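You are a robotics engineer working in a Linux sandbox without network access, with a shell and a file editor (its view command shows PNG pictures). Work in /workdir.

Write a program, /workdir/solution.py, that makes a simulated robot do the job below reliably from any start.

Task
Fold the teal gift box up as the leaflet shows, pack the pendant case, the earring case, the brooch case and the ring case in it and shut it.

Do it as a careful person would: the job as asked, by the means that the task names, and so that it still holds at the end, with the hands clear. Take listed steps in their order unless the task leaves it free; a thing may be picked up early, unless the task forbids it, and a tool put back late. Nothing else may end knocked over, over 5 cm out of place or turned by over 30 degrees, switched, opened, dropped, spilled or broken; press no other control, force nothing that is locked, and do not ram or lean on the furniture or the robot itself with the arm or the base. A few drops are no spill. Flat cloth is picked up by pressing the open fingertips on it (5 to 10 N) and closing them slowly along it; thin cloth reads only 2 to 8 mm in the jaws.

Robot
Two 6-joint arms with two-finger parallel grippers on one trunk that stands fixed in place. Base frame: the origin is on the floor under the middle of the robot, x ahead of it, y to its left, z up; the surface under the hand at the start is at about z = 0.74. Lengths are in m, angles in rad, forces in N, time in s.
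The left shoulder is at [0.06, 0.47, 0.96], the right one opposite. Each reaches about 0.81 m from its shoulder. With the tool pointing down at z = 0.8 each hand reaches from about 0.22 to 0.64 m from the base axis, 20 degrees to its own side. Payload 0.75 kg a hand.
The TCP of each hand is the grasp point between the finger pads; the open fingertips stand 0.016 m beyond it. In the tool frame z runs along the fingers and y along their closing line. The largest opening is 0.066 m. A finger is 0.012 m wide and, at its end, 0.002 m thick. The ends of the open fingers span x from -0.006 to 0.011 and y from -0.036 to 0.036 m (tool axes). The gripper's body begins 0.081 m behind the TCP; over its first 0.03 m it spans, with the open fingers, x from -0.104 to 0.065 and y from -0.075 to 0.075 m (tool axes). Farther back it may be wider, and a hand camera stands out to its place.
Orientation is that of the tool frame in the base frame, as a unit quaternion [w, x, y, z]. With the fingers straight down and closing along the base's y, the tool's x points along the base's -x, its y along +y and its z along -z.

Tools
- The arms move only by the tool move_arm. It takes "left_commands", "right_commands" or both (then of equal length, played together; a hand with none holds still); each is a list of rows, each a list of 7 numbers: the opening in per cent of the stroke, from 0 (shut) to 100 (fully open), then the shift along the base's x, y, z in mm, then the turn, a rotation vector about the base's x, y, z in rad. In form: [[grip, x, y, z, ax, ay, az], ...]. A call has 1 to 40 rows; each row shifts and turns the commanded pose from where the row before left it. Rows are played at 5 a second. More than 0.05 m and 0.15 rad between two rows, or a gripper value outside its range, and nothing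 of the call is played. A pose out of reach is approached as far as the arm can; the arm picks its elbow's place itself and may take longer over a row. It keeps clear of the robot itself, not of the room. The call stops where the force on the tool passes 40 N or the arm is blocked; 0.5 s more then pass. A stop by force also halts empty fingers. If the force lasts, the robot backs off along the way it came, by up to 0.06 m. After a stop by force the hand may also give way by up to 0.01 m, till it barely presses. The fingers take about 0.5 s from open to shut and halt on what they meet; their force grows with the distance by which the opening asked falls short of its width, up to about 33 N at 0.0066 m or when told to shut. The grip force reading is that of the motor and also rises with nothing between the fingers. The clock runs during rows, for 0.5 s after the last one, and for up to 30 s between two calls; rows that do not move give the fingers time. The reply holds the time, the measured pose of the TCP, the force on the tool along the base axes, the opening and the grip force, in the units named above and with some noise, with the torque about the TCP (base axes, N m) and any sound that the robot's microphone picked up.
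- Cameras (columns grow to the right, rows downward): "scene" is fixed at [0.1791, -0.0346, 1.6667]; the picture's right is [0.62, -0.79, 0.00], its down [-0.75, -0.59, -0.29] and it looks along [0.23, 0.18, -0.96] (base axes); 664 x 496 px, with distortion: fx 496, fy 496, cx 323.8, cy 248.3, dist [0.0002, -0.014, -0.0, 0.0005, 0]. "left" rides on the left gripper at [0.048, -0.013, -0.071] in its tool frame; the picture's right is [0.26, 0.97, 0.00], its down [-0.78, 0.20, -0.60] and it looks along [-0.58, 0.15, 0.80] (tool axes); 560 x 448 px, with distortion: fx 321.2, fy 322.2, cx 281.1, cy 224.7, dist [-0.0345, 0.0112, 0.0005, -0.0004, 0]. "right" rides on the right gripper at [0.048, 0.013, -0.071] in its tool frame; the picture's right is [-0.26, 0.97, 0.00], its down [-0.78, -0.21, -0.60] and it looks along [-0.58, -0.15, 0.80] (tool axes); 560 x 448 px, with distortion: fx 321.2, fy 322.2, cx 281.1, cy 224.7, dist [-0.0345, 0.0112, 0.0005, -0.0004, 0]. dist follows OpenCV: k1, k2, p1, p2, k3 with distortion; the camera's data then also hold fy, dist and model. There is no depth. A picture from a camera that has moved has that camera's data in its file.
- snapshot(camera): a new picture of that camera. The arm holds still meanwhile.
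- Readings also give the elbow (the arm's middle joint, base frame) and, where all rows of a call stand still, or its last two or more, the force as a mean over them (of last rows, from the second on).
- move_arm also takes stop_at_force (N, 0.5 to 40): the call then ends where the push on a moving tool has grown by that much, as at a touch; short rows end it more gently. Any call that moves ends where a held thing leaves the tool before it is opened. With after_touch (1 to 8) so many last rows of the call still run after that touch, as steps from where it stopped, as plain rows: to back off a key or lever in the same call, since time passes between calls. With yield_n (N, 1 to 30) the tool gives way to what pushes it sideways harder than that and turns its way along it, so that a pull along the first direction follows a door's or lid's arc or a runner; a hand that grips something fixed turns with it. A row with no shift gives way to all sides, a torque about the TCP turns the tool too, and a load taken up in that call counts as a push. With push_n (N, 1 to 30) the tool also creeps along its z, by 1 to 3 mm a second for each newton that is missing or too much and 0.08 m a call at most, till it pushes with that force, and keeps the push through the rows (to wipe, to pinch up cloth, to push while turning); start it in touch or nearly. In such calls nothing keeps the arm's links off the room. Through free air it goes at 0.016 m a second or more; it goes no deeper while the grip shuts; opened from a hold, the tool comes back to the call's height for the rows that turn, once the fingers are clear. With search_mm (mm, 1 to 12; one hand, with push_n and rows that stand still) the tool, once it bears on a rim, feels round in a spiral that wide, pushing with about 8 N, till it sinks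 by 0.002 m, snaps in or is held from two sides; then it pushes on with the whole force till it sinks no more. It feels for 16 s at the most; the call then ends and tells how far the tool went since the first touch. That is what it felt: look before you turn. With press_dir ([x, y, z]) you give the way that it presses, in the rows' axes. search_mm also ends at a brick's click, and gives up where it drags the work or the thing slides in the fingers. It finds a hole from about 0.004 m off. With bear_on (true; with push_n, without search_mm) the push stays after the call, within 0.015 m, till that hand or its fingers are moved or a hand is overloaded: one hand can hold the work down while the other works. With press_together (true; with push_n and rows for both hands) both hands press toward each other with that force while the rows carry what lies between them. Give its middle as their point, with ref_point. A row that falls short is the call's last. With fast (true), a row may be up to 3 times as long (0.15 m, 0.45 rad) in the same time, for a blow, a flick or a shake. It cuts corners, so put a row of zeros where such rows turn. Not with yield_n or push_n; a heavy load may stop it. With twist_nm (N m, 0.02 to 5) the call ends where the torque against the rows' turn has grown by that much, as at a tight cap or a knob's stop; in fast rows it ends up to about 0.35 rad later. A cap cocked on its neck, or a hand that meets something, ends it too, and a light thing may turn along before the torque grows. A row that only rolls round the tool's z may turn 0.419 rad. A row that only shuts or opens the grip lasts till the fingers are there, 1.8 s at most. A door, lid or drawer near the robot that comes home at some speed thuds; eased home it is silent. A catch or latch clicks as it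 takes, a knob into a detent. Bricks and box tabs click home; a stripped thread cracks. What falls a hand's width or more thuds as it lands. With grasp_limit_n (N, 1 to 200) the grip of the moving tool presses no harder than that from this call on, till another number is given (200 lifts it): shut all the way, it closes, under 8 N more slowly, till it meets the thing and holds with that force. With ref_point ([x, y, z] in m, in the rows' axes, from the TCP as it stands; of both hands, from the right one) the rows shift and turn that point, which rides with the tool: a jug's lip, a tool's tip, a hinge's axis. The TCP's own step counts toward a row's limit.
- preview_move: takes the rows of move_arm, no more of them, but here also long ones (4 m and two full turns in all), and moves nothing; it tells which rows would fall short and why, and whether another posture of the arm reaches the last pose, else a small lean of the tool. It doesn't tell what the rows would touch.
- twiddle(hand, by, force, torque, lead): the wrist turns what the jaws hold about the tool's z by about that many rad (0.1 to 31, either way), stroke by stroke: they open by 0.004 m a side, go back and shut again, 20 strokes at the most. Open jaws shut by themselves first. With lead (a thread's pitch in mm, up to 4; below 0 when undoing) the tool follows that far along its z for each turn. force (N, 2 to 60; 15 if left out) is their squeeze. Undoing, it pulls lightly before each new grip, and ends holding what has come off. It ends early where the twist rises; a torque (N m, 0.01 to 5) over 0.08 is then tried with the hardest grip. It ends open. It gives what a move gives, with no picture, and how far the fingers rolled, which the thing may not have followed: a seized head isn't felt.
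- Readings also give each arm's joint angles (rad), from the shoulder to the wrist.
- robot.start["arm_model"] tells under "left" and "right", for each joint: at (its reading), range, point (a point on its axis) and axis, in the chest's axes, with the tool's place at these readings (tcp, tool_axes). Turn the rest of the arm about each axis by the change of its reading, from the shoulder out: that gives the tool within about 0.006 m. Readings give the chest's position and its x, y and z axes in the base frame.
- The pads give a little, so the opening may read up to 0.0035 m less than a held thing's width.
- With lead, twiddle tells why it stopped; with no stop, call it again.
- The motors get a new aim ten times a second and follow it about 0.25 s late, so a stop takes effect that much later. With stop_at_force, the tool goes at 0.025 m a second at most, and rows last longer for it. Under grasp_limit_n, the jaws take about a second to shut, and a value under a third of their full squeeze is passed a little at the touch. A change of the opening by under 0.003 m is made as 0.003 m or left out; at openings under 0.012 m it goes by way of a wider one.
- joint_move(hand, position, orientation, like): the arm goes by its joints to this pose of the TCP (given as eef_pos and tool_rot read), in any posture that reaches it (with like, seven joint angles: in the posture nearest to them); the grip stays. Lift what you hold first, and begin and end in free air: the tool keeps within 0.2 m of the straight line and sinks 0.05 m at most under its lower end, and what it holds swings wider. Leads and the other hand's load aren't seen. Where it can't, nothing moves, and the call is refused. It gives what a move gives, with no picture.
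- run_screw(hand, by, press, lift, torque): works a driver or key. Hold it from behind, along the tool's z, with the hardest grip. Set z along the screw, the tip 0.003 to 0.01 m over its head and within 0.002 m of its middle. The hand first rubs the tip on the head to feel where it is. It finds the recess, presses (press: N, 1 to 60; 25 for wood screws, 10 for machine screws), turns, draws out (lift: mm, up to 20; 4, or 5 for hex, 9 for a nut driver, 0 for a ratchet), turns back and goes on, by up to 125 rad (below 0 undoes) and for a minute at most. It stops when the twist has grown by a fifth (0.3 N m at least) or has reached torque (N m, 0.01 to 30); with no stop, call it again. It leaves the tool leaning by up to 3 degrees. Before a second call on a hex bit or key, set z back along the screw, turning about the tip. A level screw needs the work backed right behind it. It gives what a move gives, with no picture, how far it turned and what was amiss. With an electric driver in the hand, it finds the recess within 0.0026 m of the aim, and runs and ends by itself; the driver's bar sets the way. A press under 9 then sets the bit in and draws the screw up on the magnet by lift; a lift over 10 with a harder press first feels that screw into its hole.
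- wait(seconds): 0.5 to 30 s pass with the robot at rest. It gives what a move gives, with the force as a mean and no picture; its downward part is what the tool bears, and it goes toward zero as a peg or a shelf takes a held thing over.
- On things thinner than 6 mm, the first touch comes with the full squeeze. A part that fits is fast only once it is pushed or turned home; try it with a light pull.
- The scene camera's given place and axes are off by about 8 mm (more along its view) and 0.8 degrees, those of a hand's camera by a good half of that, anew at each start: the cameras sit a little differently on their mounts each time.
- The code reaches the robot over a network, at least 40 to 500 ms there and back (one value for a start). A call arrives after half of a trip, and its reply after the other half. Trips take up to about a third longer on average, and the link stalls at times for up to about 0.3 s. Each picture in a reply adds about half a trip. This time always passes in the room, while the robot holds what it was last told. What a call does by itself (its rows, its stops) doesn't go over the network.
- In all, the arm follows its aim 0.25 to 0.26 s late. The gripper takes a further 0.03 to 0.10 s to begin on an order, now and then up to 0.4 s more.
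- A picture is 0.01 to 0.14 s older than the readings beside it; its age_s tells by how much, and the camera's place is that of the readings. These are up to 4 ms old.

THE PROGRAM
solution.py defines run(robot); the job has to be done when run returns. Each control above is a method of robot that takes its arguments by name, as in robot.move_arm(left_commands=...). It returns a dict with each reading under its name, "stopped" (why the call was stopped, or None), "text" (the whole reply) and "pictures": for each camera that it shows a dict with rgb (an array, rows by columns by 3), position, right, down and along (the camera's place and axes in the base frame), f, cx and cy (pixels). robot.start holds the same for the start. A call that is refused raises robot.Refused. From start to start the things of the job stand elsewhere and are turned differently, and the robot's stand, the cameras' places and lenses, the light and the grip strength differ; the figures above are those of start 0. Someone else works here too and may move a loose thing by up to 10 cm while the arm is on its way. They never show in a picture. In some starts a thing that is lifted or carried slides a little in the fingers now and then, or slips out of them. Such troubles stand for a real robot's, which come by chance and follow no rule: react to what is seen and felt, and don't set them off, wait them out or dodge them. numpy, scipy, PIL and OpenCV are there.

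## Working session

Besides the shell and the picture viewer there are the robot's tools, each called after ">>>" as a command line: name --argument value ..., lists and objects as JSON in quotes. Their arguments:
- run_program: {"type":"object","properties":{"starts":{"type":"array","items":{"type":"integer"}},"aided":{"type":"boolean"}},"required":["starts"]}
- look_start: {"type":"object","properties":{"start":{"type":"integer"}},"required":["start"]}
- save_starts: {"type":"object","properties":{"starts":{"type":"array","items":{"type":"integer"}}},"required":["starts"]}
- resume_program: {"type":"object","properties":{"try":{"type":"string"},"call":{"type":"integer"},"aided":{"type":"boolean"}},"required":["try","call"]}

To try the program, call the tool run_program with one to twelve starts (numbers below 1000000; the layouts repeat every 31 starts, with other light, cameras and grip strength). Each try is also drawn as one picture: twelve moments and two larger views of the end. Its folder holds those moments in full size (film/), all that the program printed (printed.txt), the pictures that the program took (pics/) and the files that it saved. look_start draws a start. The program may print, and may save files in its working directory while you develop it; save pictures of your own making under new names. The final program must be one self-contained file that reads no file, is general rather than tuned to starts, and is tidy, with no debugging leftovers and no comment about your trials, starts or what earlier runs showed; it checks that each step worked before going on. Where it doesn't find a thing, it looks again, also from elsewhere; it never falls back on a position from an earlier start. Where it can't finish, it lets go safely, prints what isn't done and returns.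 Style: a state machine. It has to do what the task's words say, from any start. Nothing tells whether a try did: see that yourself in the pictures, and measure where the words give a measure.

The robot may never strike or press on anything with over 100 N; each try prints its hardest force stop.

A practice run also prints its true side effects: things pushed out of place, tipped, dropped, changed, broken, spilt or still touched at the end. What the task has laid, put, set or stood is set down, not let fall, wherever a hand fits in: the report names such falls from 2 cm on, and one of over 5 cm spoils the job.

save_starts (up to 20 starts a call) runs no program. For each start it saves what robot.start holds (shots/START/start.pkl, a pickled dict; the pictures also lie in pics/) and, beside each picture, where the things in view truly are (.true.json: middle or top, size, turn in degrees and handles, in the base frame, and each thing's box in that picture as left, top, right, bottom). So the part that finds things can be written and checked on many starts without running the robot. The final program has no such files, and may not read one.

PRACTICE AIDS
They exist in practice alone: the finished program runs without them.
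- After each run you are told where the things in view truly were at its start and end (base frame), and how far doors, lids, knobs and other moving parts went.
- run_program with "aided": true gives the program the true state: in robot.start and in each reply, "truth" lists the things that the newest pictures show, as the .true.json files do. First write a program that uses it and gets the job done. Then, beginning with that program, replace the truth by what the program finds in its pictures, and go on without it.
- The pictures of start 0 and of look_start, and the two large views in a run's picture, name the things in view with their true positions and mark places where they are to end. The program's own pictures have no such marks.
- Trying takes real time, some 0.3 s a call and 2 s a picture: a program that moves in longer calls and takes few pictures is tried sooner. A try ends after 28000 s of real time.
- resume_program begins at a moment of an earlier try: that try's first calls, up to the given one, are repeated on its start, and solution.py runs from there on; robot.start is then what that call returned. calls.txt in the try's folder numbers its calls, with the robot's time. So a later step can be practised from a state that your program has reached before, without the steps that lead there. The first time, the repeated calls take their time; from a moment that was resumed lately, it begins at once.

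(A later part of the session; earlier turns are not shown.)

```bash
cd /workdir; wc -l src/*.py; cat src/g_steps.py
```

```text
   349 src/a_geom.py
   461 src/b_vision.py
   301 src/c_motion.py
   336 src/d_plan.py
   275 src/e_strokes.py
   262 src/f_acts.py
   470 src/g_steps.py
   160 src/h_job.py
  2614 total


# ---------------------------------------------------------------- folding

HOLD = 15.0                                # how hard the other hand bears on the blank, in N
# How hard a lifting hand bears down, pinches, and pushes toward the hinge, in N.
LIFT_PRESS, LIFT_SQUEEZE, LIFT_THRUST = 22.0, 10.0, 6.0
PITCHES = degrees(0, -15, 15, -30, 30, cost=0.006)
DWELL = 4.0                                # how long a crease is kept bent for it to take its set, in s
CREASED = 30 * DEG                         # the inner wall's crease has been broken if it rests at more than this
SLACK = 77 * DEG                           # a flap that rests at more would not hold the shut lid by its spring
# For each kind of panel: how far it is bent, and the least angle at which it has to rest afterwards.
BENDS = {"side": (149, 75), "ear": (152, 72), "front": (80, 25), "wing": (163, 86), "flap": (112, 46), "back": (91, 18)}


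def set_after(angle):
    """The angle that a crease springs back to after it was bent this far."""
    return 0.6 * angle - 4 * DEG


def holding(strokes, xs, ys, z=3, wall=None):
    """The holds on a grid of spots (in mm) that stay clear of the card while these strokes fold it."""
    return holds_on(product(xs, ys, [z]), [key.angles for key in strokes[0].keys], wall) if strokes else []


def holding_sides(strokes, angles):
    """Such holds on the side walls, which an arm reaches from farther off than the floor."""
    holds = []
    for wall in standing_walls(angles)[:2] if strokes else ():
        card = np.concatenate([card_points(key.angles, set(PANELS) - {wall}) for key in strokes[0].keys])
        clamps = choices(partial(clamp_keys, wall), angles, [wall], u=millimetres(0, -25, 25, -49, 49),
                         lean=degrees(0, 10, best=-10), pitch=degrees(0, -22, 22, -42, 42, cost=0.001), flip=FLIPS)
        holds += [hold for hold in clamps if clearance(hold.poses[0], hold.keys[0].opening, card, card) > 4 * MM]
    return holds


def expect(belief, **angles):
    for name, angle in angles.items():
        belief.guess(name, angle, 8 * DEG)


def lifting(crease, angles):
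    flat = [name for name in PANELS if angles.get(name, 0.0) < 7 * DEG]
    shift = 35 if kind_of(crease) == "side" else 15
    strokes = choices(partial(lift_keys, crease), angles, flat, u=millimetres(0, -shift, shift),
                      pitch=degrees(0, -15, 15, -30, 30, cost=0.01), flip=FLIPS)
    return Task(f"lift the {crease}", [crease], strokes, [], lift)


def level(rig, side, stroke):
    """Rock the standing hand till its weight is just passing to the outer finger. Returns the keys with that tilt."""
    hand, flip = rig.hands[side], stroke.make.args[-1]
    tilt, step, bore = 0.0, 1.2 * DEG, set()
    while step > 0.4 * DEG and abs(tilt) < 5 * DEG:
        rig.bear(side, LIFT_PRESS)
        finger = INNER if flip * rig.pose(side)[:3, 0] @ hand.torque > 0.05 else OUTER
        bore.add(finger)
        step /= len(bore)
        tilt += finger * step
        keys = stroke.make(rig.belief.angles(), tilt - 0.15 * DEG)
        follow(rig, side, pushing(keys[2:3], hand.push), 0.025)
    return keys


def lift(rig, plan):
    side, hand, crease = plan.side, rig.hands[plan.side], plan.task.creases[0]
    make_way(rig, side, rig.belief.box() @ plan.stroke.poses[0])
    keys = reach_for(rig, side, plan.stroke)
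    follow(rig, side, keys[1:2])
    rig.settle(side)
    follow(rig, side, keys[2:3] + pushing(keys[2:3], -0.8 * LIFT_PRESS * EZ), 0.025)
    keys = level(rig, side, plan.stroke)
    rig.bear(side, LIFT_PRESS)
    follow(rig, side, pushing(keys[3:4], hand.push), 0.025)
    if rig.grip(side, 0.0, grasp_limit_n=LIFT_SQUEEZE) > keys[3].opening - 0.012:
        push = np.clip(hand.push[2], -LIFT_PRESS - 6, -LIFT_PRESS + 1) * EZ - LIFT_THRUST * fold_frame(crease, {})[:3, 0]
        follow(rig, side, pushing(shut_on(keys[3:-2]), push), 0.03)
    rig.grip(side, hand.width + 3.5 * MM, grasp_limit_n=200)
    follow(rig, side, keys[-2:], 0.04)
    rig.belief.disturb(6 * MM)
    expect(rig.belief, **{crease: 15 * DEG})


def sweeping(creases, angles):
    crease, kind = creases[0], kind_of(creases[0])
    shift, away = 30 if kind in ("side", "front") else 15, np.sign(PANELS[crease].axis[1])
    strokes = choices(partial(sweep_keys, creases, BENDS[kind][0] * DEG), angles, creases,
                      u=millimetres(0, -shift, shift), lean=degrees(22, 32, best=28), pitch=PITCHES, flip=FLIPS)
    spots = {"side": (away * np.array([58, 25]), (0, -42, 42, -85, 85)), "front": ((0, -40, 40), (0, 40)),
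             "wing": (away * np.array([50, 10]), (150, 180, 210)), "flap": ((0, -30, 30), (120, 140))}[kind]
    holds = holding(strokes, *spots) + (holding_sides(strokes, angles) if kind == "front" else [])
    return Task(f"fold the {crease} up", list(creases[::2]), strokes, [holds], sweep)


def sweep(rig, plan):
    side, crease = plan.side, plan.task.creases[0]
    press(rig, OTHER[side], plan.holds[0], HOLD)
    keys = reach_for(rig, side, plan.stroke)
    rest = set_after(keys[-1].angles[crease])
    follow(rig, side, [keys[1]._replace(pose=shifted(keys[1].pose, 5 * MM * EZ))])
    rig.settle(side)
    follow_held(rig, side, keys[1:], 0.04)
    rig.wait(DWELL)
    follow_held(rig, side, pushing([key for key in keys[:1:-1] if key.angles[crease] > rest - 15 * DEG], NO_PUSH), 0.06)
    rig.back_off(side, 0.045)
    unpress(rig, OTHER[side])
    expect(rig.belief, **{crease: rest})
    for name in borne_by([crease]):
        rig.belief.loosen(name, 5 * DEG)


def twisting(ear, angles):
    strokes = choices(partial(ear_keys, ear, BENDS["ear"][0] * DEG), angles, [ear, PANELS[ear].parent],
                      pitch=degrees(0, -15, 15), flip=FLIPS)
    holds = holding(strokes, (0, -62, 62), (-135, -88, 0, 88, 130)) + holding_sides(strokes, angles)
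    return Task(f"fold the {ear} in", [ear], strokes, [holds], partial(bend, 12.0, HOLD, DWELL))


def righting(wall, angles):
    strokes = choices(partial(wall_keys, wall), angles, [wall], u=millimetres(0, -20, 20),
                      pitch=degrees(0, -25, 25, -45, 45), flip=FLIPS)
    return Task(f"stand the {wall} upright", [wall], strokes, [], partial(bend, 18.0, 0.0, DWELL))


def crimping(angles):
    strokes = choices(crimp_keys, angles, ROLL, u=millimetres(0, -30, 30), pitch=PITCHES, flip=FLIPS)
    return Task("crease the inner wall", ["inner", "front"], strokes, [], partial(bend, 200.0, 0.0, DWELL))


def easing(angles):
    strokes = choices(easing_keys, angles, ["flap"], u=millimetres(0, -15, 15), pitch=PITCHES, flip=FLIPS)
    holds = holding(strokes, (0, -30, 30), (120, 140, 160))
    return Task("ease the flap back", ["flap"], strokes, [holds], partial(bend, 200.0, HOLD, DWELL))


def raising(angles):
    wings = ["left wing", "right wing"]
    strokes = choices(back_keys, angles, wings, wing=dict.fromkeys(wings, 0.0), along=millimetres(155, 170, best=170),
                      lean=degrees(0, 15), share={0.3: 0.05, 0.5: 0.0}, flip=FLIPS)
    holds = holding(strokes, (0, -55, 55), RIM[1:2], RIM[2], "front")
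    for hold in holds:                         # held by its front rim alone, the box may tip
        hold.cost += 0.2
    holds += holding(strokes, (0, -45, 45), [-28]) + holding_sides(strokes, angles)
    return Task("raise the back wall", ["back", "lid"], strokes, [holds], partial(bend, 8.0, 25.0, 0.5))


def bend(squeeze, force, dwell, rig, plan):
    """Take a panel by its faces, carry it through the stroke and back to where its crease will rest, and let go."""
    side, crease = plan.side, plan.task.creases[0]
    if plan.holds:
        press(rig, OTHER[side], plan.holds[0], force)
    else:
        make_way(rig, side, rig.belief.box() @ plan.stroke.poses[0])
    keys = reach_for(rig, side, plan.stroke)
    turning = np.argmax([abs(key.angles[crease] - keys[0].angles[crease]) for key in keys]) + 1
    follow(rig, side, keys[:2])
    if rig.grip(side, 0.0, grasp_limit_n=squeeze) > 7 * MM:
        raise Trouble(f"the fingers did not close on the {crease}")
    follow(rig, side, shut_on(keys[2:turning]), 0.06)
    rig.wait(dwell)
    follow(rig, side, shut_on(keys[turning:]), 0.08)
    rig.grip(side, keys[0].opening, grasp_limit_n=200)
    rig.back_off(side, 0.04)
    if plan.holds:
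        unpress(rig, OTHER[side])
    rig.belief.disturb(3 * MM)
    expect(rig.belief, **{name: keys[-1].angles[name] for name in plan.task.creases})


def rolling(angles):
    ears = ["left front ear", "right front ear"]
    strokes = choices(roll_keys, angles, [*ROLL, *ears], u=millimetres(0, -15, 15, -30, 30, -45, 45, cost=0.002),
                      lean=degrees(32, best=32), pitch=PITCHES, flip=FLIPS)
    on_top = holds_on(product((-68, 68), [-60], [46.5]), [strokes[0].keys[-1].angles], "front") if strokes else []
    holds = holding(strokes, (0, -25, 25), [48]) + holding_sides(strokes, angles)
    return Task("fold the inner wall down", ["front", "inner"], strokes, [holds, on_top], roll)


def roll(rig, plan):
    """Roll the front over its ears, pinch it and latch it; if it does not latch, let it unroll gently."""
    side, other, belief = plan.side, OTHER[plan.side], rig.belief
    press(rig, other, plan.holds[0], 18.0)
    keys = reach_for(rig, side, plan.stroke)
    follow_held(rig, side, keys[1:7], 0.04)
    follow_held(rig, side, keys[7:], 0.012)
    if pinch(rig, side) and latch(rig, side, plan.holds[1]):
        rig.grip(side, FORK)
        rig.back_off(side, 0.05)
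        belief.lock_front()
    else:
        if not rig.holder:
            press(rig, other, plan.holds[0], 18.0, look=False)
        follow(rig, side, pushing(keys[::-1], NO_PUSH), 0.06)
        expect(belief, front=46 * DEG, top=18 * DEG, inner=56 * DEG)
    unpress(rig, other)
    belief.disturb(5 * MM)


def pinch(rig, side):
    """Squeeze the rolled wall flat; each time the fingers ease off they sink to a better hold.

    Returns whether they have come to the width of both walls and an ear.
    """
    width = rig.grip(side, 0.0)
    for _ in range(4):
        rig.grip(side, width + 5 * MM)
        width = rig.grip(side, 0.0)
        if width < 10 * MM:
            break
    return 7 * MM < width < 10 * MM


def latch(rig, side, hold):
    """The other hand presses on the wall top while this one pinches by fits. Returns whether the tabs clicked home."""
    other, rig.sounds = OTHER[side], ""
    expect(rig.belief, front=SQUARE, top=58 * DEG, inner=122 * DEG)
    unpress(rig, other)
    press(rig, other, hold, 24.0, look=False)
    for force in (24, 24, 27, 27, 30, 30, 30):
        rig.bear(other, force)
        rig.grip(side, 13 * MM)
        rig.grip(side, 0.0)
        if rig.sounds.count("click") >= 2:
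            return True
    unpress(rig, other)
    return False


def step_for(crease, angles):
    """What has to be done next to a crease, as a maker of that task; None if it is folded."""
    kind, angle = kind_of(crease), angles[crease]
    creases = ROLL if kind == "front" else (crease,)
    raised = sum(angles[name] for name in creases)
    if kind == "front" and angles["inner"] > CREASED and raised > 65 * DEG:
        return None if is_latched(angles) else partial(rolling, angles)
    if kind == "flap" and angle > SLACK and angles["back"] + angles["lid"] < 12 * DEG:
        return partial(easing, angles)
    if angle >= BENDS[kind][1] * DEG:
        return partial(crimping, angles) if kind == "front" else None
    if kind == "side" and any(angles[ear] > 30 * DEG for ear in borne_by([crease])[1:]):
        return None if is_latched(angles) else partial(righting, crease, angles)
    if kind == "ear":
        return partial(twisting, crease, angles)
    if kind == "back":
        return partial(raising, angles)
    return partial(lifting, creases[-1], angles) if raised < 6 * DEG else partial(sweeping, creases, angles)


FOLDS = [("left side", "right side"), ("left front ear", "right front ear", "left back ear", "right back ear"),
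         ("front",), ("left wing", "right wing", "flap"), ("back",)]


def folding_steps(angles):
    """The steps that are open in the first stage of the folding that is not done."""
    for stage in FOLDS:
        steps = [step for step in (step_for(crease, angles) for crease in stage) if step]
        if steps:
            return steps
    return []


# ---------------------------------------------------------------- packing

def spot_cases(rig, picture, names, reach=0.14, least=0.8):
    """Look for cases near where they were last seen, and note where they are. Returns the names of those found.

    A case that is right where it was need only show with the least score.
    """
    belief, room, found = rig.belief, rig.room, []
    for name in names:
        last = place_of(belief.box() @ belief.packed[name]) if name in belief.packed else room.cases.get(name)
        place, score = find_case(belief, picture, name, *(((0.4, -0.05), 0.36) if last is None else (last, reach)))
        if score > 0.88 or (score and last is not None and score > np.interp(
                np.linalg.norm((place - last)[:2]), (0.006, 0.025), (least, 0.8))):
            period = SQUARE if CASES[name][0] == CASES[name][1] else np.pi
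            place[2] -= 0 if last is None else period * np.round((place[2] - last[2]) / period)
            in_box = inverse(belief.box()) @ placed(place)
            belief.packed.pop(name, None)
            if lies_inside(name, in_box):
                belief.packed[name] = in_box
            else:
                room.cases[name] = place
            found.append(name)
    room.measure()
    return found


def locate(rig, name):
    """Find a case, and note where the other loose ones lie."""
    loose = [other for other in CASES if other not in rig.belief.packed or other == name]
    if name in spot_cases(rig, overlook(rig), loose):
        return
    for near in (rig.room.cases.get(name, (0.42, -0.14)), rig.belief["place"]):
        for picture in views_of(rig, np.r_[near[:2], TABLE_Z], ("right", "left"), (0, 25)):
            rig.belief.packed.pop(name, None)
            rig.room.cases[name] = np.r_[near[:2], 0.0]
            if name in spot_cases(rig, picture, [name], 0.2):
                return
    raise Trouble(f"the {name} is not to be seen")


class Transfer(Stroke):
    """One way to pack a case: how the fingers come down round it, how they hold it, and where it goes."""

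    def __init__(self, pick, grasp, slot, *how):
        super().__init__(partial(setting_keys, slot, grasp), *how)
        self.pick, self.grasp, self.slot = pick, grasp, slot


def free_slots(name, packed):
    """The frames for a case in the free quarters of the box: near its middle, but clear of these points."""
    half, slots = CASES[name], []
    shifts = np.array(list(product((0, 4, 8, 12, 16), (0, 2, 4)))) * MM
    for quarter in product((-1, 1), repeat=2):
        spots = INSIDE_MIDDLE + quarter * (shifts + (half[0] + 7 * MM, 23.5 * MM))
        gaps = (abs(packed[:, :2] - spots[:, None]) - half).max(axis=2)
        beside = np.where(packed[:, 1] * quarter[1] > 0.01, gaps, np.inf).min(axis=1, initial=0.014)
        gaps = gaps.min(axis=1, initial=7 * MM)
        merit = np.where(abs(spots[:, 0]) + half[0] < INSIDE[0] - 7 * MM, gaps + beside - 0.2 * shifts.sum(axis=1), -1)
        if gaps[merit.argmax()] > 2 * MM:
            slots += [frame(turn(yaw * EZ), (*spots[merit.argmax()], 0))
                      for yaw in np.arange(0, 4, 1 if half[0] == half[1] else 2) * SQUARE]
    return slots


def packing(rig, name):
    belief, angles, case = rig.belief, rig.belief.angles(), placed(rig.room.cases[name])
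    packed = np.reshape([case_points(other, at) for other, at in belief.packed.items()], (-1, 3))
    in_box, slots = np.r_[card_points(angles, CREASES), packed], free_slots(name, packed)
    around = np.concatenate([carry(belief.box(), in_box)] + [
        case_points(other, placed(at)) for other, at in rig.room.cases.items() if other not in (name, *belief.packed)])
    strokes = []
    pitches, skews = degrees(0, -15, 15, -28, 28, -40, 40), degrees(0, -22, 22, cost=0.01)
    for axis, pitch, skew, flip in product((0, 1), pitches, skews, FLIPS):
        grasp = grasp_key(name, axis, pitch, flip)
        needed = grasp.opening / np.cos(skew) + 0.015 * abs(np.tan(skew))
        pick = Key(frame(turn(skew * EZ)) @ grasp.pose, min(needed + 7 * MM, STROKE))
        pose = case @ pick.pose
        sides = [side for side in SIDES if rig.hands[side].chain.room(rig.solve(side, pose)) > 0.1]
        if (sides and needed < STROKE and rig.room.hand_fits(hand_corners(pose, 0)[:8 * len(PALM)])
                and clearance(pose, pick.opening, around, around) > 0):
            strokes += [Transfer(pick, grasp, slot, angles, pitches[pitch] + skews[skew], sides) for slot in slots
                        if clearance(slot @ grasp.pose, grasp.opening, in_box, in_box) > -0.5 * MM]
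    return Task(f"pack the {name}", [], strokes, [], partial(pack, name))


def pack(name, rig, plan):
    side, belief, before = plan.side, rig.belief, rig.room.cases[name]
    pick, grasp = plan.stroke.pick, plan.stroke.grasp

    def over_case(height):
        return rig.within_reach(side, shifted(placed(rig.room.cases[name]) @ pick.pose, height * EZ))

    park(rig, OTHER[side])
    rig.travel(side, over_case(0.06), STROKE)
    if not spot_cases(rig, rig.picture(side), [name], 0.02, 0.42) or abs(rig.room.cases[name][2] - before[2]) > 0.3:
        raise Trouble(f"the {name} has moved")
    rig.move(side, Key(over_case(0.022), pick.opening))
    rig.settle(side)
    rig.move(side, over_case(0), speed=0.04)
    if abs(rig.grip(side, 0.0) - grasp.opening + 7.5 * MM) > 4.5 * MM:
        raise Trouble(f"the fingers missed the {name}")
    try:
        keys, belief.loaded = shut_on(plan.stroke.keys), side
        rig.travel(side, rig.within_reach(side, belief.box() @ keys[0].pose), margin=0.018)
        confirm(rig, side)
        follow(rig, side, keys[:1])
        rig.settle(side)
        follow(rig, side, keys[1:] + [keys[-1]._replace(push=-3 * EZ)], 0.04)
    except Trouble:
        if rig.hands[side].width > grasp.opening / 2:
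            rig.travel(side, over_case(0), margin=0.018)
        raise
    finally:
        belief.loaded = None
    rig.move(side, Key(rig.aim(side), 0.0))
    rig.grip(side, grasp.opening)
    follow(rig, side, plan.stroke.keys[::-1])
    belief.packed[name] = plan.stroke.slot
    check_packed(rig, side, list(CASES)[::-1] if len(belief.packed) == len(CASES) else [name])


def check_packed(rig, side, names):
    """See these cases in the box; one that does not show there counts as loose again."""
    belief = rig.belief
    while names:
        name = names[0]
        for picture in views_of(rig, (belief.box() @ belief.packed[name])[:3, 3], (side, OTHER[side]), (0, 25)):
            found = spot_cases(rig, picture, names, 0.03, 0.55) if take_in(belief, picture) is not None else []
            names = [other for other in names if other not in found]
            if name in found:
                break
        else:
            del belief.packed[names.pop(0)]


# ---------------------------------------------------------------- shutting

def shutting(angles):
    strokes = choices(lid_keys, angles, COVER, u=millimetres(0), lean=degrees(28, best=28), pitch=PITCHES, flip=FLIPS)
    fronts = choices(front_keys, angles, PANELS, u=millimetres(0), lean=degrees(38, 46, best=40), pitch=PITCHES,
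                     flip=FLIPS)
    return Task("shut the lid", ["lid", "back", "flap"], strokes, [fronts], shut)


def shut(rig, plan):
    """One hand brings the lid over; the other holds the box meanwhile, then folds the flap in behind the front wall."""
    belief, side, front, hold = rig.belief, plan.side, OTHER[plan.side], plan.holds[0]
    press(rig, front, hold, 22.0)
    keys = plan.stroke.make(belief.angles())[:-1]
    rig.travel(side, belief.box() @ keys[0].pose, keys[0].opening)
    follow(rig, side, keys[1:-2])
    follow(rig, front, [Key(shifted(hold.poses[0], np.array(way) * MM), 0.0) for way in (0, (0, -8, 8), (0, -40, 35))])
    follow(rig, side, keys[-2:], 0.04)
    box, last = belief.box(), keys[-1]
    for name, angle, spread in (("back", SQUARE, 1), ("lid", last.angles["lid"], 4), ("flap", belief.angle("flap"), 4),
                                ("left back ear", SQUARE, 1), ("right back ear", SQUARE, 1)):
        belief.guess(name, angle, spread * DEG)
    belief.disturb(4 * MM)
    take_in(belief, rig.picture(front), searches=[(0.0, 0.0)])
    angles = belief.angles()
    back, lid, flap = (angles[name] for name in COVER)

    def on_flap(lid_angle, flap_angle):
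        return tuck_keys([(back, lid_angle, flap_angle)], *hold.make.args, angles)[0]

    def on_lid(angle, down, forward):
        key = lowered(last, angle + last.angles["lid"] - lid, np.array([0, -forward, -down]))
        return Key(box @ key.pose, key.opening, box[:3, :3] @ key.push)

    def together(key, angle, down):
        rig.move_both({front: on_box(rig, [key]), side: [on_lid(angle, down, key.push[1])]}, 0.025)

    key, out = on_flap(lid, flap), panel_frames(np.eye(4), angles)["flap"][:3, :3] @ -EZ
    follow(rig, front, [Key(shifted(key.pose, way), 0.0) for way in (0.012 * out - 0.02 * EY, 0.006 * out)], 0.06)
    rig.settle(front)
    for i, stage in enumerate(np.linspace((lid, flap), (lid + 3 * DEG, 118 * DEG), 6)):
        key = on_flap(*stage)
        together(key, *((lid, 4) if i < 2 else (lid - 1.5 * DEG, 0)))
    drop = carry(key.pose, TIP)[2] - 48 * MM
    key = key._replace(pose=shifted(key.pose, (0, -0.15 * drop, -drop)), push=key.push - 1.5 * EZ)
    together(key, lid + 0.4 * DEG * drop / MM - 2 * DEG, 0)
    together(key, 80 * DEG, 6)
    together(Key(shifted(key.pose, (0, -0.014, 0.003)), 0.0), 81 * DEG, 8)
    follow(rig, front, [Key(shifted(key.pose, (0, -0.05, 0.035)), 0.0)])
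    expect(belief, back=88 * DEG, lid=93 * DEG, flap=87 * DEG)
    rig.lid_pressed = not rig.move(side, on_lid(88 * DEG, 12, 3), on_lid(93 * DEG, 15, 3), speed=0.02)
    rig.move(side, rig.aim(side), shifted(rig.aim(side), box[:3, :3] @ (0, 0.003, 0.008)), speed=0.02)
    rig.back_off(side, 0.05)
    belief.disturb(4 * MM)


def seating(angles):
    spots = [carry(panel_frames(np.eye(4), angles)["lid"], (x * MM, 0.205, 0)) / MM for x in (0, -30, 30)]
    return Task("press the lid home", ["lid", "back", "flap"], holds_on(spots, [angles]), [], seat)


def seat(rig, plan):
    """Press on a lid whose flap is in, and follow it down."""
    key = plan.stroke.keys[0]
    press(rig, plan.side, plan.stroke, 5.0)
    follow(rig, plan.side, [Key(shifted(key.pose, (0.044 - carry(key.pose, TIP)[2]) * EZ), 0.0, -10 * EZ)], 0.02)
    rig.lid_pressed = True
    unpress(rig, plan.side)
    expect(rig.belief, lid=93 * DEG)


def is_down(angles):
    """Whether the lid is so far down that its flap is behind the front wall."""
    return angles["back"] > 80 * DEG and angles["back"] + angles["lid"] > 168 * DEG
```

```bash
cd /workdir; cat src/f_acts.py src/h_job.py
```

```text
# ---------------------------------------------------------------- looking

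SIGHT = {"left": unit([-0.72, 0.15, 0.68]), "right": unit([-0.72, -0.15, 0.68])}    # clear of the fingers, tool axes
LENS = np.array([0.048, 0.0, -0.071])
SURE = 0.05                                # the lead from which a crease's angle counts as seen


def view_poses(rig, side, target, distances, leans=(0, 25, 45)):
    """(pose, joints) from which this hand's camera sees a point, with room all round the hand."""
    chain, found = rig.hands[side].chain, []
    card = carry(rig.belief.box(), card_points(rig.belief.angles()))
    home = np.arctan2(*(chain.shoulder - target)[1::-1])
    for distance, lean, veer, spin in product(distances, leans, (0, -60, 60), range(0, 360, 60)):
        if lean or not veer:
            rot = (turn((home + veer * DEG) * EZ) @ turn(lean * DEG * EY) @ turn(spin * DEG * EZ) @ turn(40 * DEG * EY)
                   @ DOWN)
            pose = frame(rot, target - rot @ (LENS + distance * SIGHT[side]))
            q = chain.joints(pose)
            corners = hand_corners(pose, STROKE)
            if (chain.room(q) > 0.2 and corners[:, 2].min() > TABLE_Z + 0.06 and rig.room.hand_fits(corners - 0.02 * EX)
                    and clearance(pose, STROKE, card, card) > 0.015):
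                found.append((pose, q))
    return found


def park(rig, *sides):
    rig.play({side: rig.route(side, parking(side)) for side in sides if gap(rig.aim(side), parking(side))[0] > 0.01})


def make_way(rig, side, *poses):
    """Park the other hand if it is near any of these poses or the way there."""
    other, path = OTHER[side], [rig.aim(side), *poses]
    spots = [between(a, b, share) for a, b in zip(path, path[1:]) for share in (0.33, 0.67, 1)]
    swept = np.concatenate([hand_balls(shifted(spot, z * EZ), STROKE) for spot in spots for z in (0, 0.08)])
    if balls_apart(swept, hand_balls(rig.aim(other), STROKE)) < 0.08:
        park(rig, other)


def look_from(rig, side, poses):
    """Bring a hand to the first of these poses that it can get to. Returns its picture, or None."""
    for pose in poses:
        with suppress(NoWay):
            make_way(rig, side, pose)
            rig.travel(side, pose, STROKE, margin=0.03)
            return rig.picture(side)
    return None


def views_of(rig, target, sides=SIDES, leans=(0, 25, 45)):
    """Pictures of a point, each from another place: by the hands' cameras, and at last from above."""
    lenses = []
    for side in (*sides, *sides):
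        views = [(pose, q) for pose, q in view_poses(rig, side, target, (0.2, 0.26), leans)
                 if all(np.linalg.norm(carry(pose, LENS) - lens) > 0.09 for lens in lenses)]
        views.sort(key=lambda view: np.linalg.norm((view[1] - rig.hands[side].q) * (2, 2, 2, 1, 1, 0.6)))
        picture = look_from(rig, side, [pose for pose, _ in views[:4]])
        if picture:
            lenses.append(carry(rig.aim(side), LENS))
            yield picture
    park(rig, *SIDES)
    yield rig.picture("scene")


def fit_creases(belief, picture, creases, sure):
    """Fit the box with some creases read afresh. Returns which of them showed, or None if the picture disagrees."""
    for _ in range(2):
        start, readings = belief.state(), {}
        if creases:
            belief.fit_box(picture, borne_by(creases))
            readings = belief.scan(picture, creases)
        shown = [name for name, (_, lead, _) in readings.items() if lead > sure]
        anew = {name: angle for name, (angle, _, news) in readings.items() if name in shown or news > SURE}
        scanned = belief.box()
        belief.restore(start)
        for name, angle in with_top(anew).items():
            belief.guess(name, angle, (10 if name not in shown else 6 if name in ROLL[1:] else 3) * DEG)
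        if not belief.fit_box(picture):
            break
        if not anew or gap(scanned, belief.box())[0] < 3 * MM:
            counts = {name: belief.agreement(picture, borne_by([name])) for name in creases}
            if any(counts[name][0] < 0.45 * counts[name][1] for name in anew):
                break
            return [name for name, (good, count) in counts.items() if name in shown
                    or (good >= max(15, 0.8 * count) and belief.spread(name)[0] < 2 * DEG and name not in ROLL)]
        place = belief["place"]
        belief.restore(start)
        belief.guess("place", place, [3 * MM, 3 * MM, 0.02])
    return None


def take_in(belief, picture, creases=(), searches=((0.025, 15 * DEG), (0.125, 45 * DEG)), sure=SURE):
    """Bring the box's estimate up to date. Returns which of some creases showed, or None if the box did not."""
    before = belief.state()
    for reach in (None, *searches):
        if reach:
            belief.search([picture], reach)
        shown = fit_creases(belief, picture, creases, sure)
        if shown is not None:
            return shown
        belief.restore(before)
    return None


def examine(rig, creases, side="left"):
    """Look at the box until it is found and the first of these creases shows; each further view settles it more."""
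    belief, found = rig.belief, False
    target = carry(belief.box(), card_points(belief.angles(), creases[:1] or ["floor"]).mean(axis=0))
    for count, picture in enumerate(views_of(rig, target, (side, OTHER[side]), (25, 45)), 1):
        shown = take_in(belief, picture, creases, sure=SURE / count)
        found |= shown is not None
        if shown is not None and set(creases[:1]) <= set(shown):
            break
    if not found:
        raise Trouble("the box is not to be seen")


def confirm(rig, side):
    """Before touching the box: see from close by that it lies where it was."""
    belief, before = rig.belief, rig.belief.box()
    belief.disturb(1.5 * MM)
    if take_in(belief, rig.picture(side), searches=()) is None and take_in(belief, rig.picture("scene")) is None:
        raise Trouble("the box is not to be seen")
    distance, angle = gap(before, belief.box())
    if distance > 0.015 or angle > 6 * DEG:
        raise Trouble("the box has moved")


def survey(rig, side, count):
    """Pictures of the blank from postures as unlike as can be, which show the arm's own errors."""
    middle, views = rig.belief.box()[:3, 3], []
    toward = unit((rig.hands[side].chain.shoulder - middle) * (1, 1, 0))
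    for aside in (0, 0.05, 0.1):
        if len(views) < 4 * count:
            views += view_poses(rig, side, middle + aside * toward, (0.22, 0.30))
    taken, chosen = [rig.hands[side].q], []
    for _ in range(min(count, len(views))):
        pose, q = max(views, key=lambda view: min(np.linalg.norm((view[1] - q) * (2, 2, 2, 1, 1.5, 0.6)) for q in taken))
        taken.append(q)
        chosen.append((pose, q))
    while chosen:
        pose, _ = chosen.pop(int(np.argmin([abs(q - rig.hands[side].q).max() for _, q in chosen])))
        yield from filter(None, [look_from(rig, side, [pose])])


def overlook(rig):
    """With the hands out of the way, see the box and what stands around it from above. Returns the picture."""
    park(rig, *SIDES)
    picture = rig.picture("scene")
    if take_in(rig.belief, picture) is not None:
        rig.room.see(rig.belief, picture)
    return picture


# ---------------------------------------------------------------- touching the box

def on_box(rig, keys):
    box = rig.belief.box()
    return [Key(box @ key.pose, key.opening, box[:3, :3] @ key.push) for key in keys]


def shut_on(keys):
    return [key._replace(opening=0.0) for key in keys]


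def pushing(keys, push):
    return [key._replace(push=push) for key in keys]


def follow(rig, side, keys, speed=0.05, **options):
    """Play keys that are given in the box frame."""
    stopped = rig.move(side, *on_box(rig, keys), speed=speed, **options)
    if stopped:
        raise Trouble(f"the {side} hand was stopped: {stopped}")


def follow_held(rig, side, keys, speed):
    """Play keys while the other hand, which bears on the box, pushes against them."""
    track, holder = rig.track(side, on_box(rig, keys), speed), rig.hands[OTHER[side]]
    stopped = rig.play({side: track,
                        holder.side: [(holder.goal, 0.0, (-0.6, -0.6, 0) * push + holder.push * EZ) for *_, push in track]})
    if stopped:
        raise Trouble(f"the {side} hand was stopped: {stopped}")


def reach_for(rig, side, stroke):
    """Bring a hand to the start of a stroke and look from there. Returns the keys for the box as it is seen."""
    rig.travel(side, rig.belief.box() @ stroke.keys[0].pose, stroke.keys[0].opening)
    confirm(rig, side)
    return stroke.make(rig.belief.angles())


def press(rig, side, hold, force, look=True):
    """Bear down on the box: with the shut fingers, or, where the hold has them open, by a wall that they pinch."""
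    key = hold.keys[0]

    def over(height):
        return rig.within_reach(side, lifted(rig.belief.box() @ key.pose, height))

    if look:
        make_way(rig, side, over(0))
        rig.travel(side, over(0.04), STROKE)
        confirm(rig, side)
    rig.travel(side, over(0.04), key.opening)
    rig.move(side, over(0.018 if key.opening else 0.007))
    if key.opening or key.pose[2, 3] > 0.04:   # the top of a wall is narrow
        rig.settle(side)
    rig.holder, rig.hold = side, key
    if key.opening:
        follow(rig, side, [key], 0.04)
        if rig.grip(side, 0.0, grasp_limit_n=18) < 0.3 * MM:
            raise Trouble("the fingers missed the wall")
    follow(rig, side, shut_on([key, key._replace(push=-force * EZ)]), 0.03)
    rig.bear(side, force)
    rig.belief.disturb(2 * MM)


def unpress(rig, side):
    if rig.holder and rig.hold.opening:
        rig.move(side, rig.aim(side))
        rig.grip(side, rig.hold.opening, grasp_limit_n=200)
    rig.holder = None
    rig.move(side, rig.aim(side), *(rig.within_reach(side, lifted(rig.aim(side), h)) for h in (0.018, 0.05)))
    rig.belief.disturb(2 * MM)


def haul(rig, way):
    """Slide the box through these places: by a standing wall if it has one, else under the pressing fingers."""
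    belief = rig.belief
    while way:
        angles, boxes = belief.angles(), placed([belief["place"], *way])
        walls = standing_walls(angles)
        grips = [grip for wall in walls
                 for grip in choices(partial(wall_keys, wall), angles, [wall, *ROLL], u=millimetres(0, -30, 30),
                                     pitch=degrees(0, -25, 25, -45, 45), flip=FLIPS)]
        options = []
        for grip, side in product(grips or holds_on(product([0], (0, -45, 45), [3]), [angles]), SIDES):
            ease, chain = grip.ease(rig, side, boxes), rig.hands[side].chain
            steady = np.r_[True, abs(np.diff(chain.joints(boxes @ grip.poses[-1]), axis=0)).max(axis=1) < 1]
            span = np.cumprod(np.isfinite(ease) & steady).sum()
            options.append((span, ease[:span].min(initial=1), side, grip))
        span, _, side, grip = max(options, key=lambda option: option[:2])
        if span < 2:
            raise Trouble("no hand can slide the box")
        make_way(rig, side, *(boxes[:span] @ grip.poses[-1]))
        if grips:
            keys = reach_for(rig, side, grip)
            follow(rig, side, keys)
            if rig.grip(side, 0.0, grasp_limit_n=15) < 0.5 * MM:
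                raise Trouble("the fingers missed the wall")
            rig.move(side, *[shifted(box @ keys[-1].pose, MM * EZ) for box in boxes[1:span]], speed=0.06)
            rig.grip(side, FORK, grasp_limit_n=200)
            rig.back_off(side, 0.04)
        else:
            press(rig, side, grip, 6.0)
            rig.move(side, *[Key(box @ grip.poses[0], 0.0, -6 * EZ) for box in boxes[1:span]], speed=0.05)
            unpress(rig, side)
        belief.guess("place", way[span - 2], [5 * MM, 5 * MM, 0.05])
        examine(rig, [], side)
        distance, angle = gap(belief.box(), boxes[span - 1])
        way = way[span - 1:] if distance < 0.025 and angle < 12 * DEG else []


# ---------------------------------------------------------------- the job

class Job:
    """The state machine. Each state is a method that returns the next one."""

    TRIES, SETBACKS = 5, 14                    # how often one step is tried, and how many troubles are borne in all

    def __init__(self, robot):
        self.rig = Rig(robot)
        self.plan, self.hauls, self.tries, self.troubles = None, 0, Counter(), []
        self.calibrated, self.tips_seen = False, set()

    def run(self):
        state = self.find
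        while state:
            try:
                state = state()
            except (Trouble, self.rig.robot.Refused) as trouble:
                self.troubles.append(str(trouble))
                if state == self.give_up:
                    break
                state = self.recover if len(self.troubles) < self.SETBACKS else self.give_up
        self.report()

    def find(self):
        """Find the flat blank, and learn from looking at it how the arms and the cameras truly stand."""
        rig, belief = self.rig, self.rig.belief
        pictures = [rig.picture(camera, None if self.troubles else rig.robot.start) for camera in (*SIDES, "scene")]
        for side, picture in zip(SIDES, pictures):
            self.see_tips(picture)
            rig.anchor(side)
        belief.guess("place", find_blank(belief, pictures), [0.02, 0.02, 0.06])
        if not any([belief.fit_box(picture) for picture in pictures]):
            raise Trouble("the blank is not to be seen")
        rig.room.see(belief, pictures[2])
        spot_cases(rig, pictures[2], CASES)
        pictures = []
        for side in SIDES[::-1]:
            for picture in survey(rig, side, 5):
                self.see_tips(picture)
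                if take_in(belief, picture) is not None:
                    pictures.append(picture)
        if len(self.tips_seen) < 2 or len(pictures) < 6:
            raise Trouble("the blank and the fingers do not show well enough")
        for picture in pictures:
            rig.room.see(belief, picture)
        spot_cases(rig, overlook(rig), CASES)
        self.calibrated = True
        return self.choose

    def see_tips(self, picture):
        if picture.camera not in self.tips_seen and self.rig.belief.fit_tips(picture):
            self.tips_seen.add(picture.camera)

    def open_steps(self):
        """The makers of the tasks that may come next."""
        rig, angles = self.rig, self.rig.belief.angles()
        steps = folding_steps(angles)
        loose = [name for name in CASES if name not in rig.belief.packed]
        if steps:
            return steps
        if is_down(angles):
            return [] if rig.lid_pressed else [partial(seating, angles)]
        if loose:
            locate(rig, loose[0])
            return self.open_steps() if loose[0] in rig.belief.packed else [partial(packing, rig, loose[0])]
        return [partial(shutting, angles)]

    def choose(self):
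        """Pick the next step and the way to do it; slide the box first if the arms cannot do it where it lies."""
        steps = self.open_steps()
        if not steps:
            return self.finish
        content = 0.05 if self.hauls == 0 else -1.0
        self.plan, way = plan_any(self.rig, steps, content)
        if way:
            overlook(self.rig)
            self.plan, way = plan_any(self.rig, steps, content)
        if not way:
            return self.perform
        self.hauls += 1
        if self.hauls > self.TRIES:
            raise Trouble("the box cannot be brought into reach")
        haul(self.rig, way)
        return self.choose

    def perform(self):
        rig, plan, task, self.hauls = self.rig, self.plan, self.plan.task, 0
        self.tries[task.name] += 1
        if self.tries[task.name] > self.TRIES:
            self.troubles.append(f"it did not work to {task.name}")
            return self.give_up
        for side, stroke in [(plan.side, plan.stroke)] + [(OTHER[plan.side], hold) for hold in plan.holds]:
            rig.tried[task.name].append((side, rig.solve(side, rig.belief.box() @ stroke.poses[-1])))
        task.perform(rig, plan)
        return self.check

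    def check(self):
        """See what the step has done to the creases; the next choice goes by that."""
        if self.plan.task.creases:
            self.rig.belief.disturb(2 * MM, 3 * DEG)
            self.examine()
        return self.choose

    def examine(self):
        belief, plan = self.rig.belief, self.plan
        examine(self.rig, [name for name in plan.task.creases if name not in belief.locked], plan.side)
        if is_latched(belief.angles()):
            belief.lock_front()

    def let_go(self):
        """Open the fingers and draw them off, the box being held down meanwhile if it was."""
        rig, holder = self.rig, self.rig.holder
        for side in SIDES:
            rig.anchor(side)
        if holder:
            rig.move(holder, Key(rig.aim(holder), 0.0, -HOLD * EZ))
        for side in sorted(SIDES, key=lambda side: side == holder):
            try:
                if side == holder:
                    unpress(rig, side)
                elif gap(rig.aim(side), parking(side))[0] > 0.02:
                    rig.grip(side, min(rig.hands[side].width + 0.026, STROKE), grasp_limit_n=200)
                    rig.back_off(side, 0.06)
            except NoWay:
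                rig.rise(side)
        park(rig, *SIDES)
        for side in SIDES:
            rig.anchor(side)

    def recover(self):
        """Get the hands clear and see afresh how things stand."""
        self.let_go()
        if not self.calibrated:
            return self.find
        self.rig.belief.disturb(8 * MM, 7 * DEG)
        overlook(self.rig)
        if self.plan:
            self.examine()
        return self.choose

    def finish(self):
        park(self.rig, *SIDES)

    def give_up(self):
        self.let_go()

    def report(self):
        angles = self.rig.belief.angles()
        undone = ["folding the box"] * bool(folding_steps(angles))
        undone += [f"packing the {name}" for name in CASES if name not in self.rig.belief.packed]
        undone += ["shutting the lid"] * (not (is_down(angles) and self.rig.lid_pressed))
        reason = "".join(f" ({trouble})" for trouble in self.troubles[-1:])
        print(f"Not done: {', '.join(undone)}{reason}." if undone else "The box is folded, packed and shut.")


def run(robot):
    Job(robot).run()
```

```bash
cd /workdir; cat src/e_strokes.py
```

```text
# ---------------------------------------------------------------- strokes
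# A fold frame is a crease's own: x out along the unfolded panel, y toward its inner face, z along the hinge.
# A hand in it leans outward by `lean` and along the hinge by `pitch`; `flip` turns it half round.

LENGTH = {"side": 40.1 * MM, "wing": 32.2 * MM, "flap": 31.5 * MM, "inner": 39.4 * MM, "front": 41.6 * MM,
          "lid": 124.8 * MM}
SWEEP_FORCE = {"side": 6.5, "wing": 7.0, "flap": 8.5, "front": 5.0}      # what a crease takes at the finger, in N
ROLL = ("front", "top", "inner")
COVER = ("back", "lid", "flap")
SQUARE = np.pi / 2
FORK = 0.03                                # the opening at which one finger works alone
OUTER, INNER = 1, -1


def kind_of(crease):
    return crease.split()[-1]


def length_of(crease):
    return LENGTH[kind_of(crease)]


def fold_frame(crease, angles):
    panel = PANELS[crease]
    own = frame(np.c_[np.cross(EZ, panel.axis), EZ, panel.axis], panel.pivot)
    return panel_frames(np.eye(4), angles)[panel.parent] @ own


def edge_at(length, angle, u):
    """Where the back of a panel ends, in its fold frame."""
    return length * radial(angle) + CARD / 2 * radial(angle - SQUARE) + u * EZ


def fork(point, opening, finger, lean, pitch, flip):
    """A pose that closes across the hinge, with the outer or the inner fingertip at a point."""
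    across = np.array([np.cos(lean), -np.sin(lean), 0])
    along = -np.cos(pitch) * np.array([np.sin(lean), np.cos(lean), 0]) - np.sin(pitch) * EZ
    pose = tool_pose(point, along, flip * across, TIP + flip * finger * opening / 2 * EY)
    return shifted(pose, 5 * MM * abs(pose[1, 0]) * EY)


def behind(hinge, angle, length, overlap, u, opening, finger, lean, pitch, flip):
    """A pose in which one finger touches the back of a panel, reaching this far over its edge."""
    way = max(angle, SQUARE)
    point = hinge + edge_at(length, angle, u) - overlap * radial(way)
    pose = fork((point[0], max(point[1], 3 * MM), point[2]), opening, finger, lean, pitch, flip)
    spots, out = carry(pose, finger_points(flip * finger, opening)) - hinge, radial(way - SQUARE)
    past_edge = (length - spots @ radial(angle)) / max(out @ radial(angle), 1e-6)
    past_back = (spots @ radial(angle + SQUARE) + CARD / 2) / max(-out @ radial(angle + SQUARE), 1e-6)
    return shifted(pose, np.minimum(past_edge, past_back).max() * out)


def coming_to(keys, aside, height=0.025):
    """The keys, after two more that come down beside the first and then close in on it."""
    first = keys[0]._replace(pose=shifted(keys[0].pose, aside), push=NO_PUSH)
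    return [first._replace(pose=shifted(first.pose, -height * first.pose[:3, 2])), first] + keys


def lift_keys(crease, u, pitch, flip, angles, tilt=0.0, end=50 * DEG):
    """One finger stands on the blank, the other takes a flat panel by its edge; tilting the hand raises the edge."""
    length, base, spare = length_of(crease), fold_frame(crease, angles), 6.5 * MM
    stand = np.array([-min(0.02, STROKE - length - spare), CARD / 2, u])

    def key(angle, spare=0.0, height=0.0):
        reach = edge_at(length, angle, u) - stand
        width = min(np.linalg.norm(reach) + spare, STROKE)
        pose = fork(stand + height * EY, width, INNER, -np.arctan2(reach[1], reach[0]) - tilt, pitch, flip)
        return Key(base @ pose, width, angles={**angles, crease: angle})

    return ([key(0, spare, height * MM) for height in (30, 7, 0)] + [key(angle) for angle in np.linspace(0, end, 7)]
            + [key(end, STROKE, height * MM) for height in (4, 30)])


def last_hinge(creases, angles):
    """The hinge of the last of some panels in a row and its angle, in the fold frame of the first."""
    hinge = (inverse(fold_frame(creases[0], angles)) @ fold_frame(creases[-1], angles))[:3, 3] * (1, 1, 0)
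    return hinge, sum(angles[name] for name in creases)


def sweep_keys(creases, end, u, lean, pitch, flip, angles):
    """The outer finger gets behind the raised edge of a row of panels and carries the first round to the end angle."""
    length, start, base, keys = length_of(creases[-1]), angles[creases[0]], fold_frame(creases[0], angles), []
    force = SWEEP_FORCE[kind_of(creases[0])]
    for turned in np.linspace(0, end - start, int((end - start) / (11 * DEG)) + 2):
        load = min(1, turned / (15 * DEG))
        state = {**angles, creases[0]: start + turned, **{name: angles[name] + 7 * DEG * load for name in creases[1:]}}
        hinge, angle = last_hinge(creases, state)
        overlap = length * np.interp(angle, (35 * DEG, 60 * DEG), (0.5, 0.27))
        pose = behind(hinge, angle, length, overlap, u, FORK, OUTER, lean, pitch, flip)
        keys.append(Key(base @ pose, FORK, base[:3, :3] @ radial(max(angle, 50 * DEG) + SQUARE) * force * load, state))
    return coming_to(keys, 8 * MM * base[:3, 0])


def there_and_back(start, peak, rest, count):
    return [*np.linspace(start, peak, count), *np.linspace(peak, rest, count // 2 + 1)[1:]]


def ear_keys(ear, end, pitch, flip, angles):
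    """The fingers take an ear by its faces from above, turn it about its hinge, and last draw its side upright."""
    side = PANELS[ear].parent

    def key(angle, lean=min(angles[side], 84 * DEG), over=0.0):
        state = {**angles, ear: angle, side: lean}
        base = fold_frame(ear, state)
        up = np.sign(base[2, 2]) * EZ
        height = carry(inverse(base), PANELS[side].pivot) * EZ + (23 * MM + over) * up
        along = -np.cos(pitch) * up - np.sin(pitch) * radial(angle)
        return Key(base @ tool_pose(0.032 * radial(angle) + height, along, flip * radial(angle + SQUARE)), 0.026,
                   angles=state)

    return ([key(angles[ear], over=0.035)] + [key(angle) for angle in there_and_back(angles[ear], end, 87 * DEG, 13)]
            + [key(87 * DEG, SQUARE)])


def crimp_keys(u, pitch, flip, angles):
    """The fingers take the inner wall by its faces and bend it, its foot pressed on the table to spare the wall top."""
    base = fold_frame("front", angles)

    def key(stage, over=0.0):
        state = {**angles, **dict(zip(ROLL, stage))}
        hinge, angle = last_hinge(ROLL, state)
        point = hinge + (0.011 + over) * radial(angle) + u * EZ
        return Key(base @ fork(point, 0.0, OUTER, SQUARE - angle, pitch, flip), 0.026, -stage[3] * EZ, state)

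    stages = np.array([[angles[name] / DEG for name in ROLL] + [0], (12, 18, 26, 6), (0, 12, 42, 22), (0, 12, 92, 22),
                       (0, 12, 75, 6), (36, 12, 42, 0)]) * (DEG, DEG, DEG, 1)
    return [key(stages[0], 0.045)] + [key(stage) for a, b in zip(stages, stages[1:])
                                      for stage in np.linspace(a, b, 4)[:-1]] + [key(stages[-1])]


def easing_keys(u, pitch, flip, angles):
    """The fingers take the flap by its faces and bend it back."""
    base = fold_frame("flap", angles)

    def key(angle, over=0.0):
        point = (0.012 + over) * radial(angle) + u * EZ
        return Key(base @ fork(point, 0.0, OUTER, SQUARE - angle, pitch, flip), 0.026, angles={**angles, "flap": angle})

    return [key(angles["flap"], 0.04)] + [key(angle) for angle in there_and_back(angles["flap"], 44 * DEG, 64 * DEG, 7)]


def roll_keys(u, lean, pitch, flip, angles):
    """The inner finger stands the front up, folds the inner wall down and draws it and the top in over the ears.

    The outer finger stays well off till it is below the wall top, and backs the front from then on.
    """
    base, keys, inner = fold_frame("front", angles), [], angles["inner"] / DEG
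    # The three creases; the fingertip's distance from the last, its force and its share of the lean; the spare opening.
    stages = np.array([[angles[name] / DEG for name in ROLL] + [24, 1, 0.45, 0], (88, 20, inner + 8, 25, 5, 1, 17),
                       (88, 22, max(72, inner + 12), 27, 8, 1, 12), (88, 22, max(80, inner + 14), 28, 8, 1, 0),
                       (88, 22, 115, 30, 9, 0.75, 0), (88, 55, 122, 32, 9, 0, 0)]) * (DEG, DEG, DEG, MM, 1, lean, MM)
    rows = [row for a, b, count in zip(stages, stages[1:], (4, 2, 2, 5, 4)) for row in np.linspace(a, b, count + 1)[:-1]]
    for i, (*bends, reach, force, tilt, spare) in enumerate(rows + [stages[-1]]):
        state = {**angles, **dict(zip(ROLL, bends))}
        hinge, angle = last_hinge(ROLL, state)
        wall = edge_at(0.025, stages[-1, 0], 0)[0]
        width = (wall - (hinge + edge_at(reach, angle, 0))[0]) / np.cos(tilt) + spare if i >= 4 else 0.048
        push = force * radial(min(angle, np.pi) + SQUARE)
        pose = behind(hinge, angle, LENGTH["inner"], LENGTH["inner"] - reach, u, width, INNER, tilt, pitch, flip)
        keys.append(Key(base @ pose, width, base[:3, :3] @ push, state))
    return coming_to(keys, 14 * MM * base[:3, 0])


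def wall_keys(wall, u, pitch, flip, angles):
    """The fingers come down astride a standing wall, to take it by its faces and hold it upright."""
    base, edge = fold_frame(wall, angles), length_of(wall) * radial(angles[wall])
    middle = np.array([-3.4 * MM if wall == "front" else edge[0] / 2, edge[1], u])
    return [Key(base @ fork(middle + over * EY, 0.0, OUTER, 0.0, pitch, flip), FORK + abs(edge[0]),
                angles={**angles, wall: angle})
            for over, angle in ((0.02, angles[wall]), (-0.02, max(angles[wall], 82 * DEG)))]


def clamp_keys(wall, u, lean, pitch, flip, angles):
    """The open fingers stand astride the top of a wall, leaning away from the box, to pinch it and bear down on it."""
    overlap = 0.016
    edge = edge_at(length_of(wall), angles[wall], u) + CARD * radial(angles[wall] + SQUARE)
    width = (CARD + (overlap - 3 * MM) * np.sin(lean)) / np.cos(lean)
    pose = fork(edge - overlap * radial(SQUARE - lean), width, INNER, lean, pitch, flip)
    return [Key(fold_frame(wall, angles) @ pose, width + 0.018, angles=angles)]


def choices(make, angles, touched, **options):
    """Of the strokes for all combinations of these options, each given as {value: cost}, those that have room."""
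    strokes = (Stroke(partial(make, *(value for value, _ in combination)), angles, sum(cost for _, cost in combination))
               for combination in product(*(option.items() for option in options.values())))
    return [stroke for stroke in strokes if stroke.is_clear(touched)]


def degrees(*values, best=0, cost=0.003):
    return {value * DEG: abs(value - best) * cost for value in values}


def millimetres(*values, best=0, cost=0.001):
    return {value * MM: abs(value - best) * cost for value in values}


FLIPS = {1: 0.0, -1: 0.0}


def back_keys(wing, along, lean, share, flip, angles, end=91 * DEG):
    """The fingers take a standing wing by its faces, and raise the lid and the back wall by it."""
    spot = PANELS[wing].pivot * (1, 0, 1) + along * EY + 14 * MM * np.cross(EZ, PANELS[wing].axis)

    def key(angle, over=0.0):
        state = {**angles, "back": angle}
        face = panel_frames(np.eye(4), state)[wing]
        rot = turn((lean + share * (angle - angles["back"])) * EX) @ turn(8 * DEG * PANELS[wing].axis)
        return Key(tool_pose(carry(face, spot) + over * rot @ EZ, rot @ -EZ, flip * rot @ EX), 0.026, angles=state)

    return [key(angles["back"], 0.04)] + [key(angle) for angle in there_and_back(angles["back"], end, 34 * DEG, 10)]


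def lid_keys(u, lean, pitch, flip, angles, end=66 * DEG):
    """The inner finger gets behind the lid and carries it over, till the outer one stands behind the back wall.

    One last key presses the lid home.
    """
    base, keys = fold_frame("back", angles), []
    width = (60 * MM * np.sin(end) + 0.5 * MM) / np.cos(lean)
    stages = np.r_[np.linspace((angles["back"], angles["lid"], 0.035), (SQUARE, 5 * DEG, 0.04), 6),
                   np.linspace((SQUARE, 15 * DEG, 0.052), (SQUARE, 35 * DEG, 0.065), 3),
                   np.linspace((SQUARE, 50 * DEG, 0.065), (SQUARE, end, 0.065), 3)]
    for back, lid, overlap in stages:
        lid = max(lid, min(angles["lid"], 50 * DEG))
        state = {**angles, "back": back, "lid": lid}
        pose = behind(*last_hinge(COVER[:2], state), LENGTH["lid"], overlap, u, width, INNER, lean, pitch, flip)
        push = radial(back + lid + SQUARE) * 0.25 / (LENGTH["lid"] - overlap)
        keys.append(Key(base @ pose, width, base[:3, :3] @ push, state))
    return coming_to(keys, 0.022 * EY) + [lowered(keys[-1], 95 * DEG, NO_PUSH)]


def lowered(key, lid, force):
    """The key that has carried the lid over, tipped about its outer fingertip till the lid is at this angle."""
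    tips = carry(key.pose, [TIP + s * key.opening / 2 * EY for s in (1, -1)])
    pivot = tips[tips[:, 1].argmax()]
    return Key(swing(pivot, (lid - key.angles["lid"]) * EX) @ key.pose, key.opening, force, {**key.angles, "lid": lid})


def tuck_keys(stages, u, lean, pitch, flip, angles):
    """The shut fingers, from the front, carry the flap through these angles of back wall, lid and flap."""
    base, keys = fold_frame("back", angles), []
    for stage in stages:
        state = {**angles, **dict(zip(COVER, stage))}
        hinge, angle = last_hinge(COVER, state)
        pose = behind(hinge, angle, LENGTH["flap"], 0.011, u, 0.0, OUTER, -lean, pitch, flip)
        force = np.interp(state["flap"], (angles["flap"], 105 * DEG), (1, 7))
        keys.append(Key(base @ pose, 0.0, base[:3, :3] @ radial(angle + SQUARE) * force, state))
    return keys


def rim_key(u, lean, pitch, flip, angles):
    """The shut fingers lie across the top of the front wall, leaning away from the box."""
    pose = fold_frame("back", angles) @ fork(np.zeros(3), 0.0, OUTER, -lean, pitch, flip)
    return Key(laid_over(pose, RIM * MM + u * EX), 0.0, angles=angles)


def front_keys(u, lean, pitch, flip, angles):
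    """All that the hand at the front does while the lid is shut: it holds the rim, then folds the flap."""
    stages = np.array([(90, 67, 50), (90, 71, 108)]) * DEG
    return [rim_key(u, lean, pitch, flip, angles)] + tuck_keys(stages, u, lean, pitch, flip, angles)


def grasp_key(name, axis, pitch, flip):
    """The open fingers round a case, in its frame, closing along one of its axes."""
    across = flip * np.eye(3)[axis]
    along = turn(pitch * across) @ -EZ
    tip = (CASE_FOOT + 10 * MM) * EZ + along * (3.5 * MM - 5 * MM * abs(np.sin(pitch))) / np.cos(pitch)
    return Key(tool_pose(tip, along, across), 2 * CASES[name][axis] + 6 * MM)


def setting_keys(slot, grasp, angles):
    """The fingers bring a case down onto its place in the box."""
    return [Key(shifted(slot @ grasp.pose, height * EZ), grasp.opening, angles=angles) for height in (0.05, 0.025, 0.0)]
```

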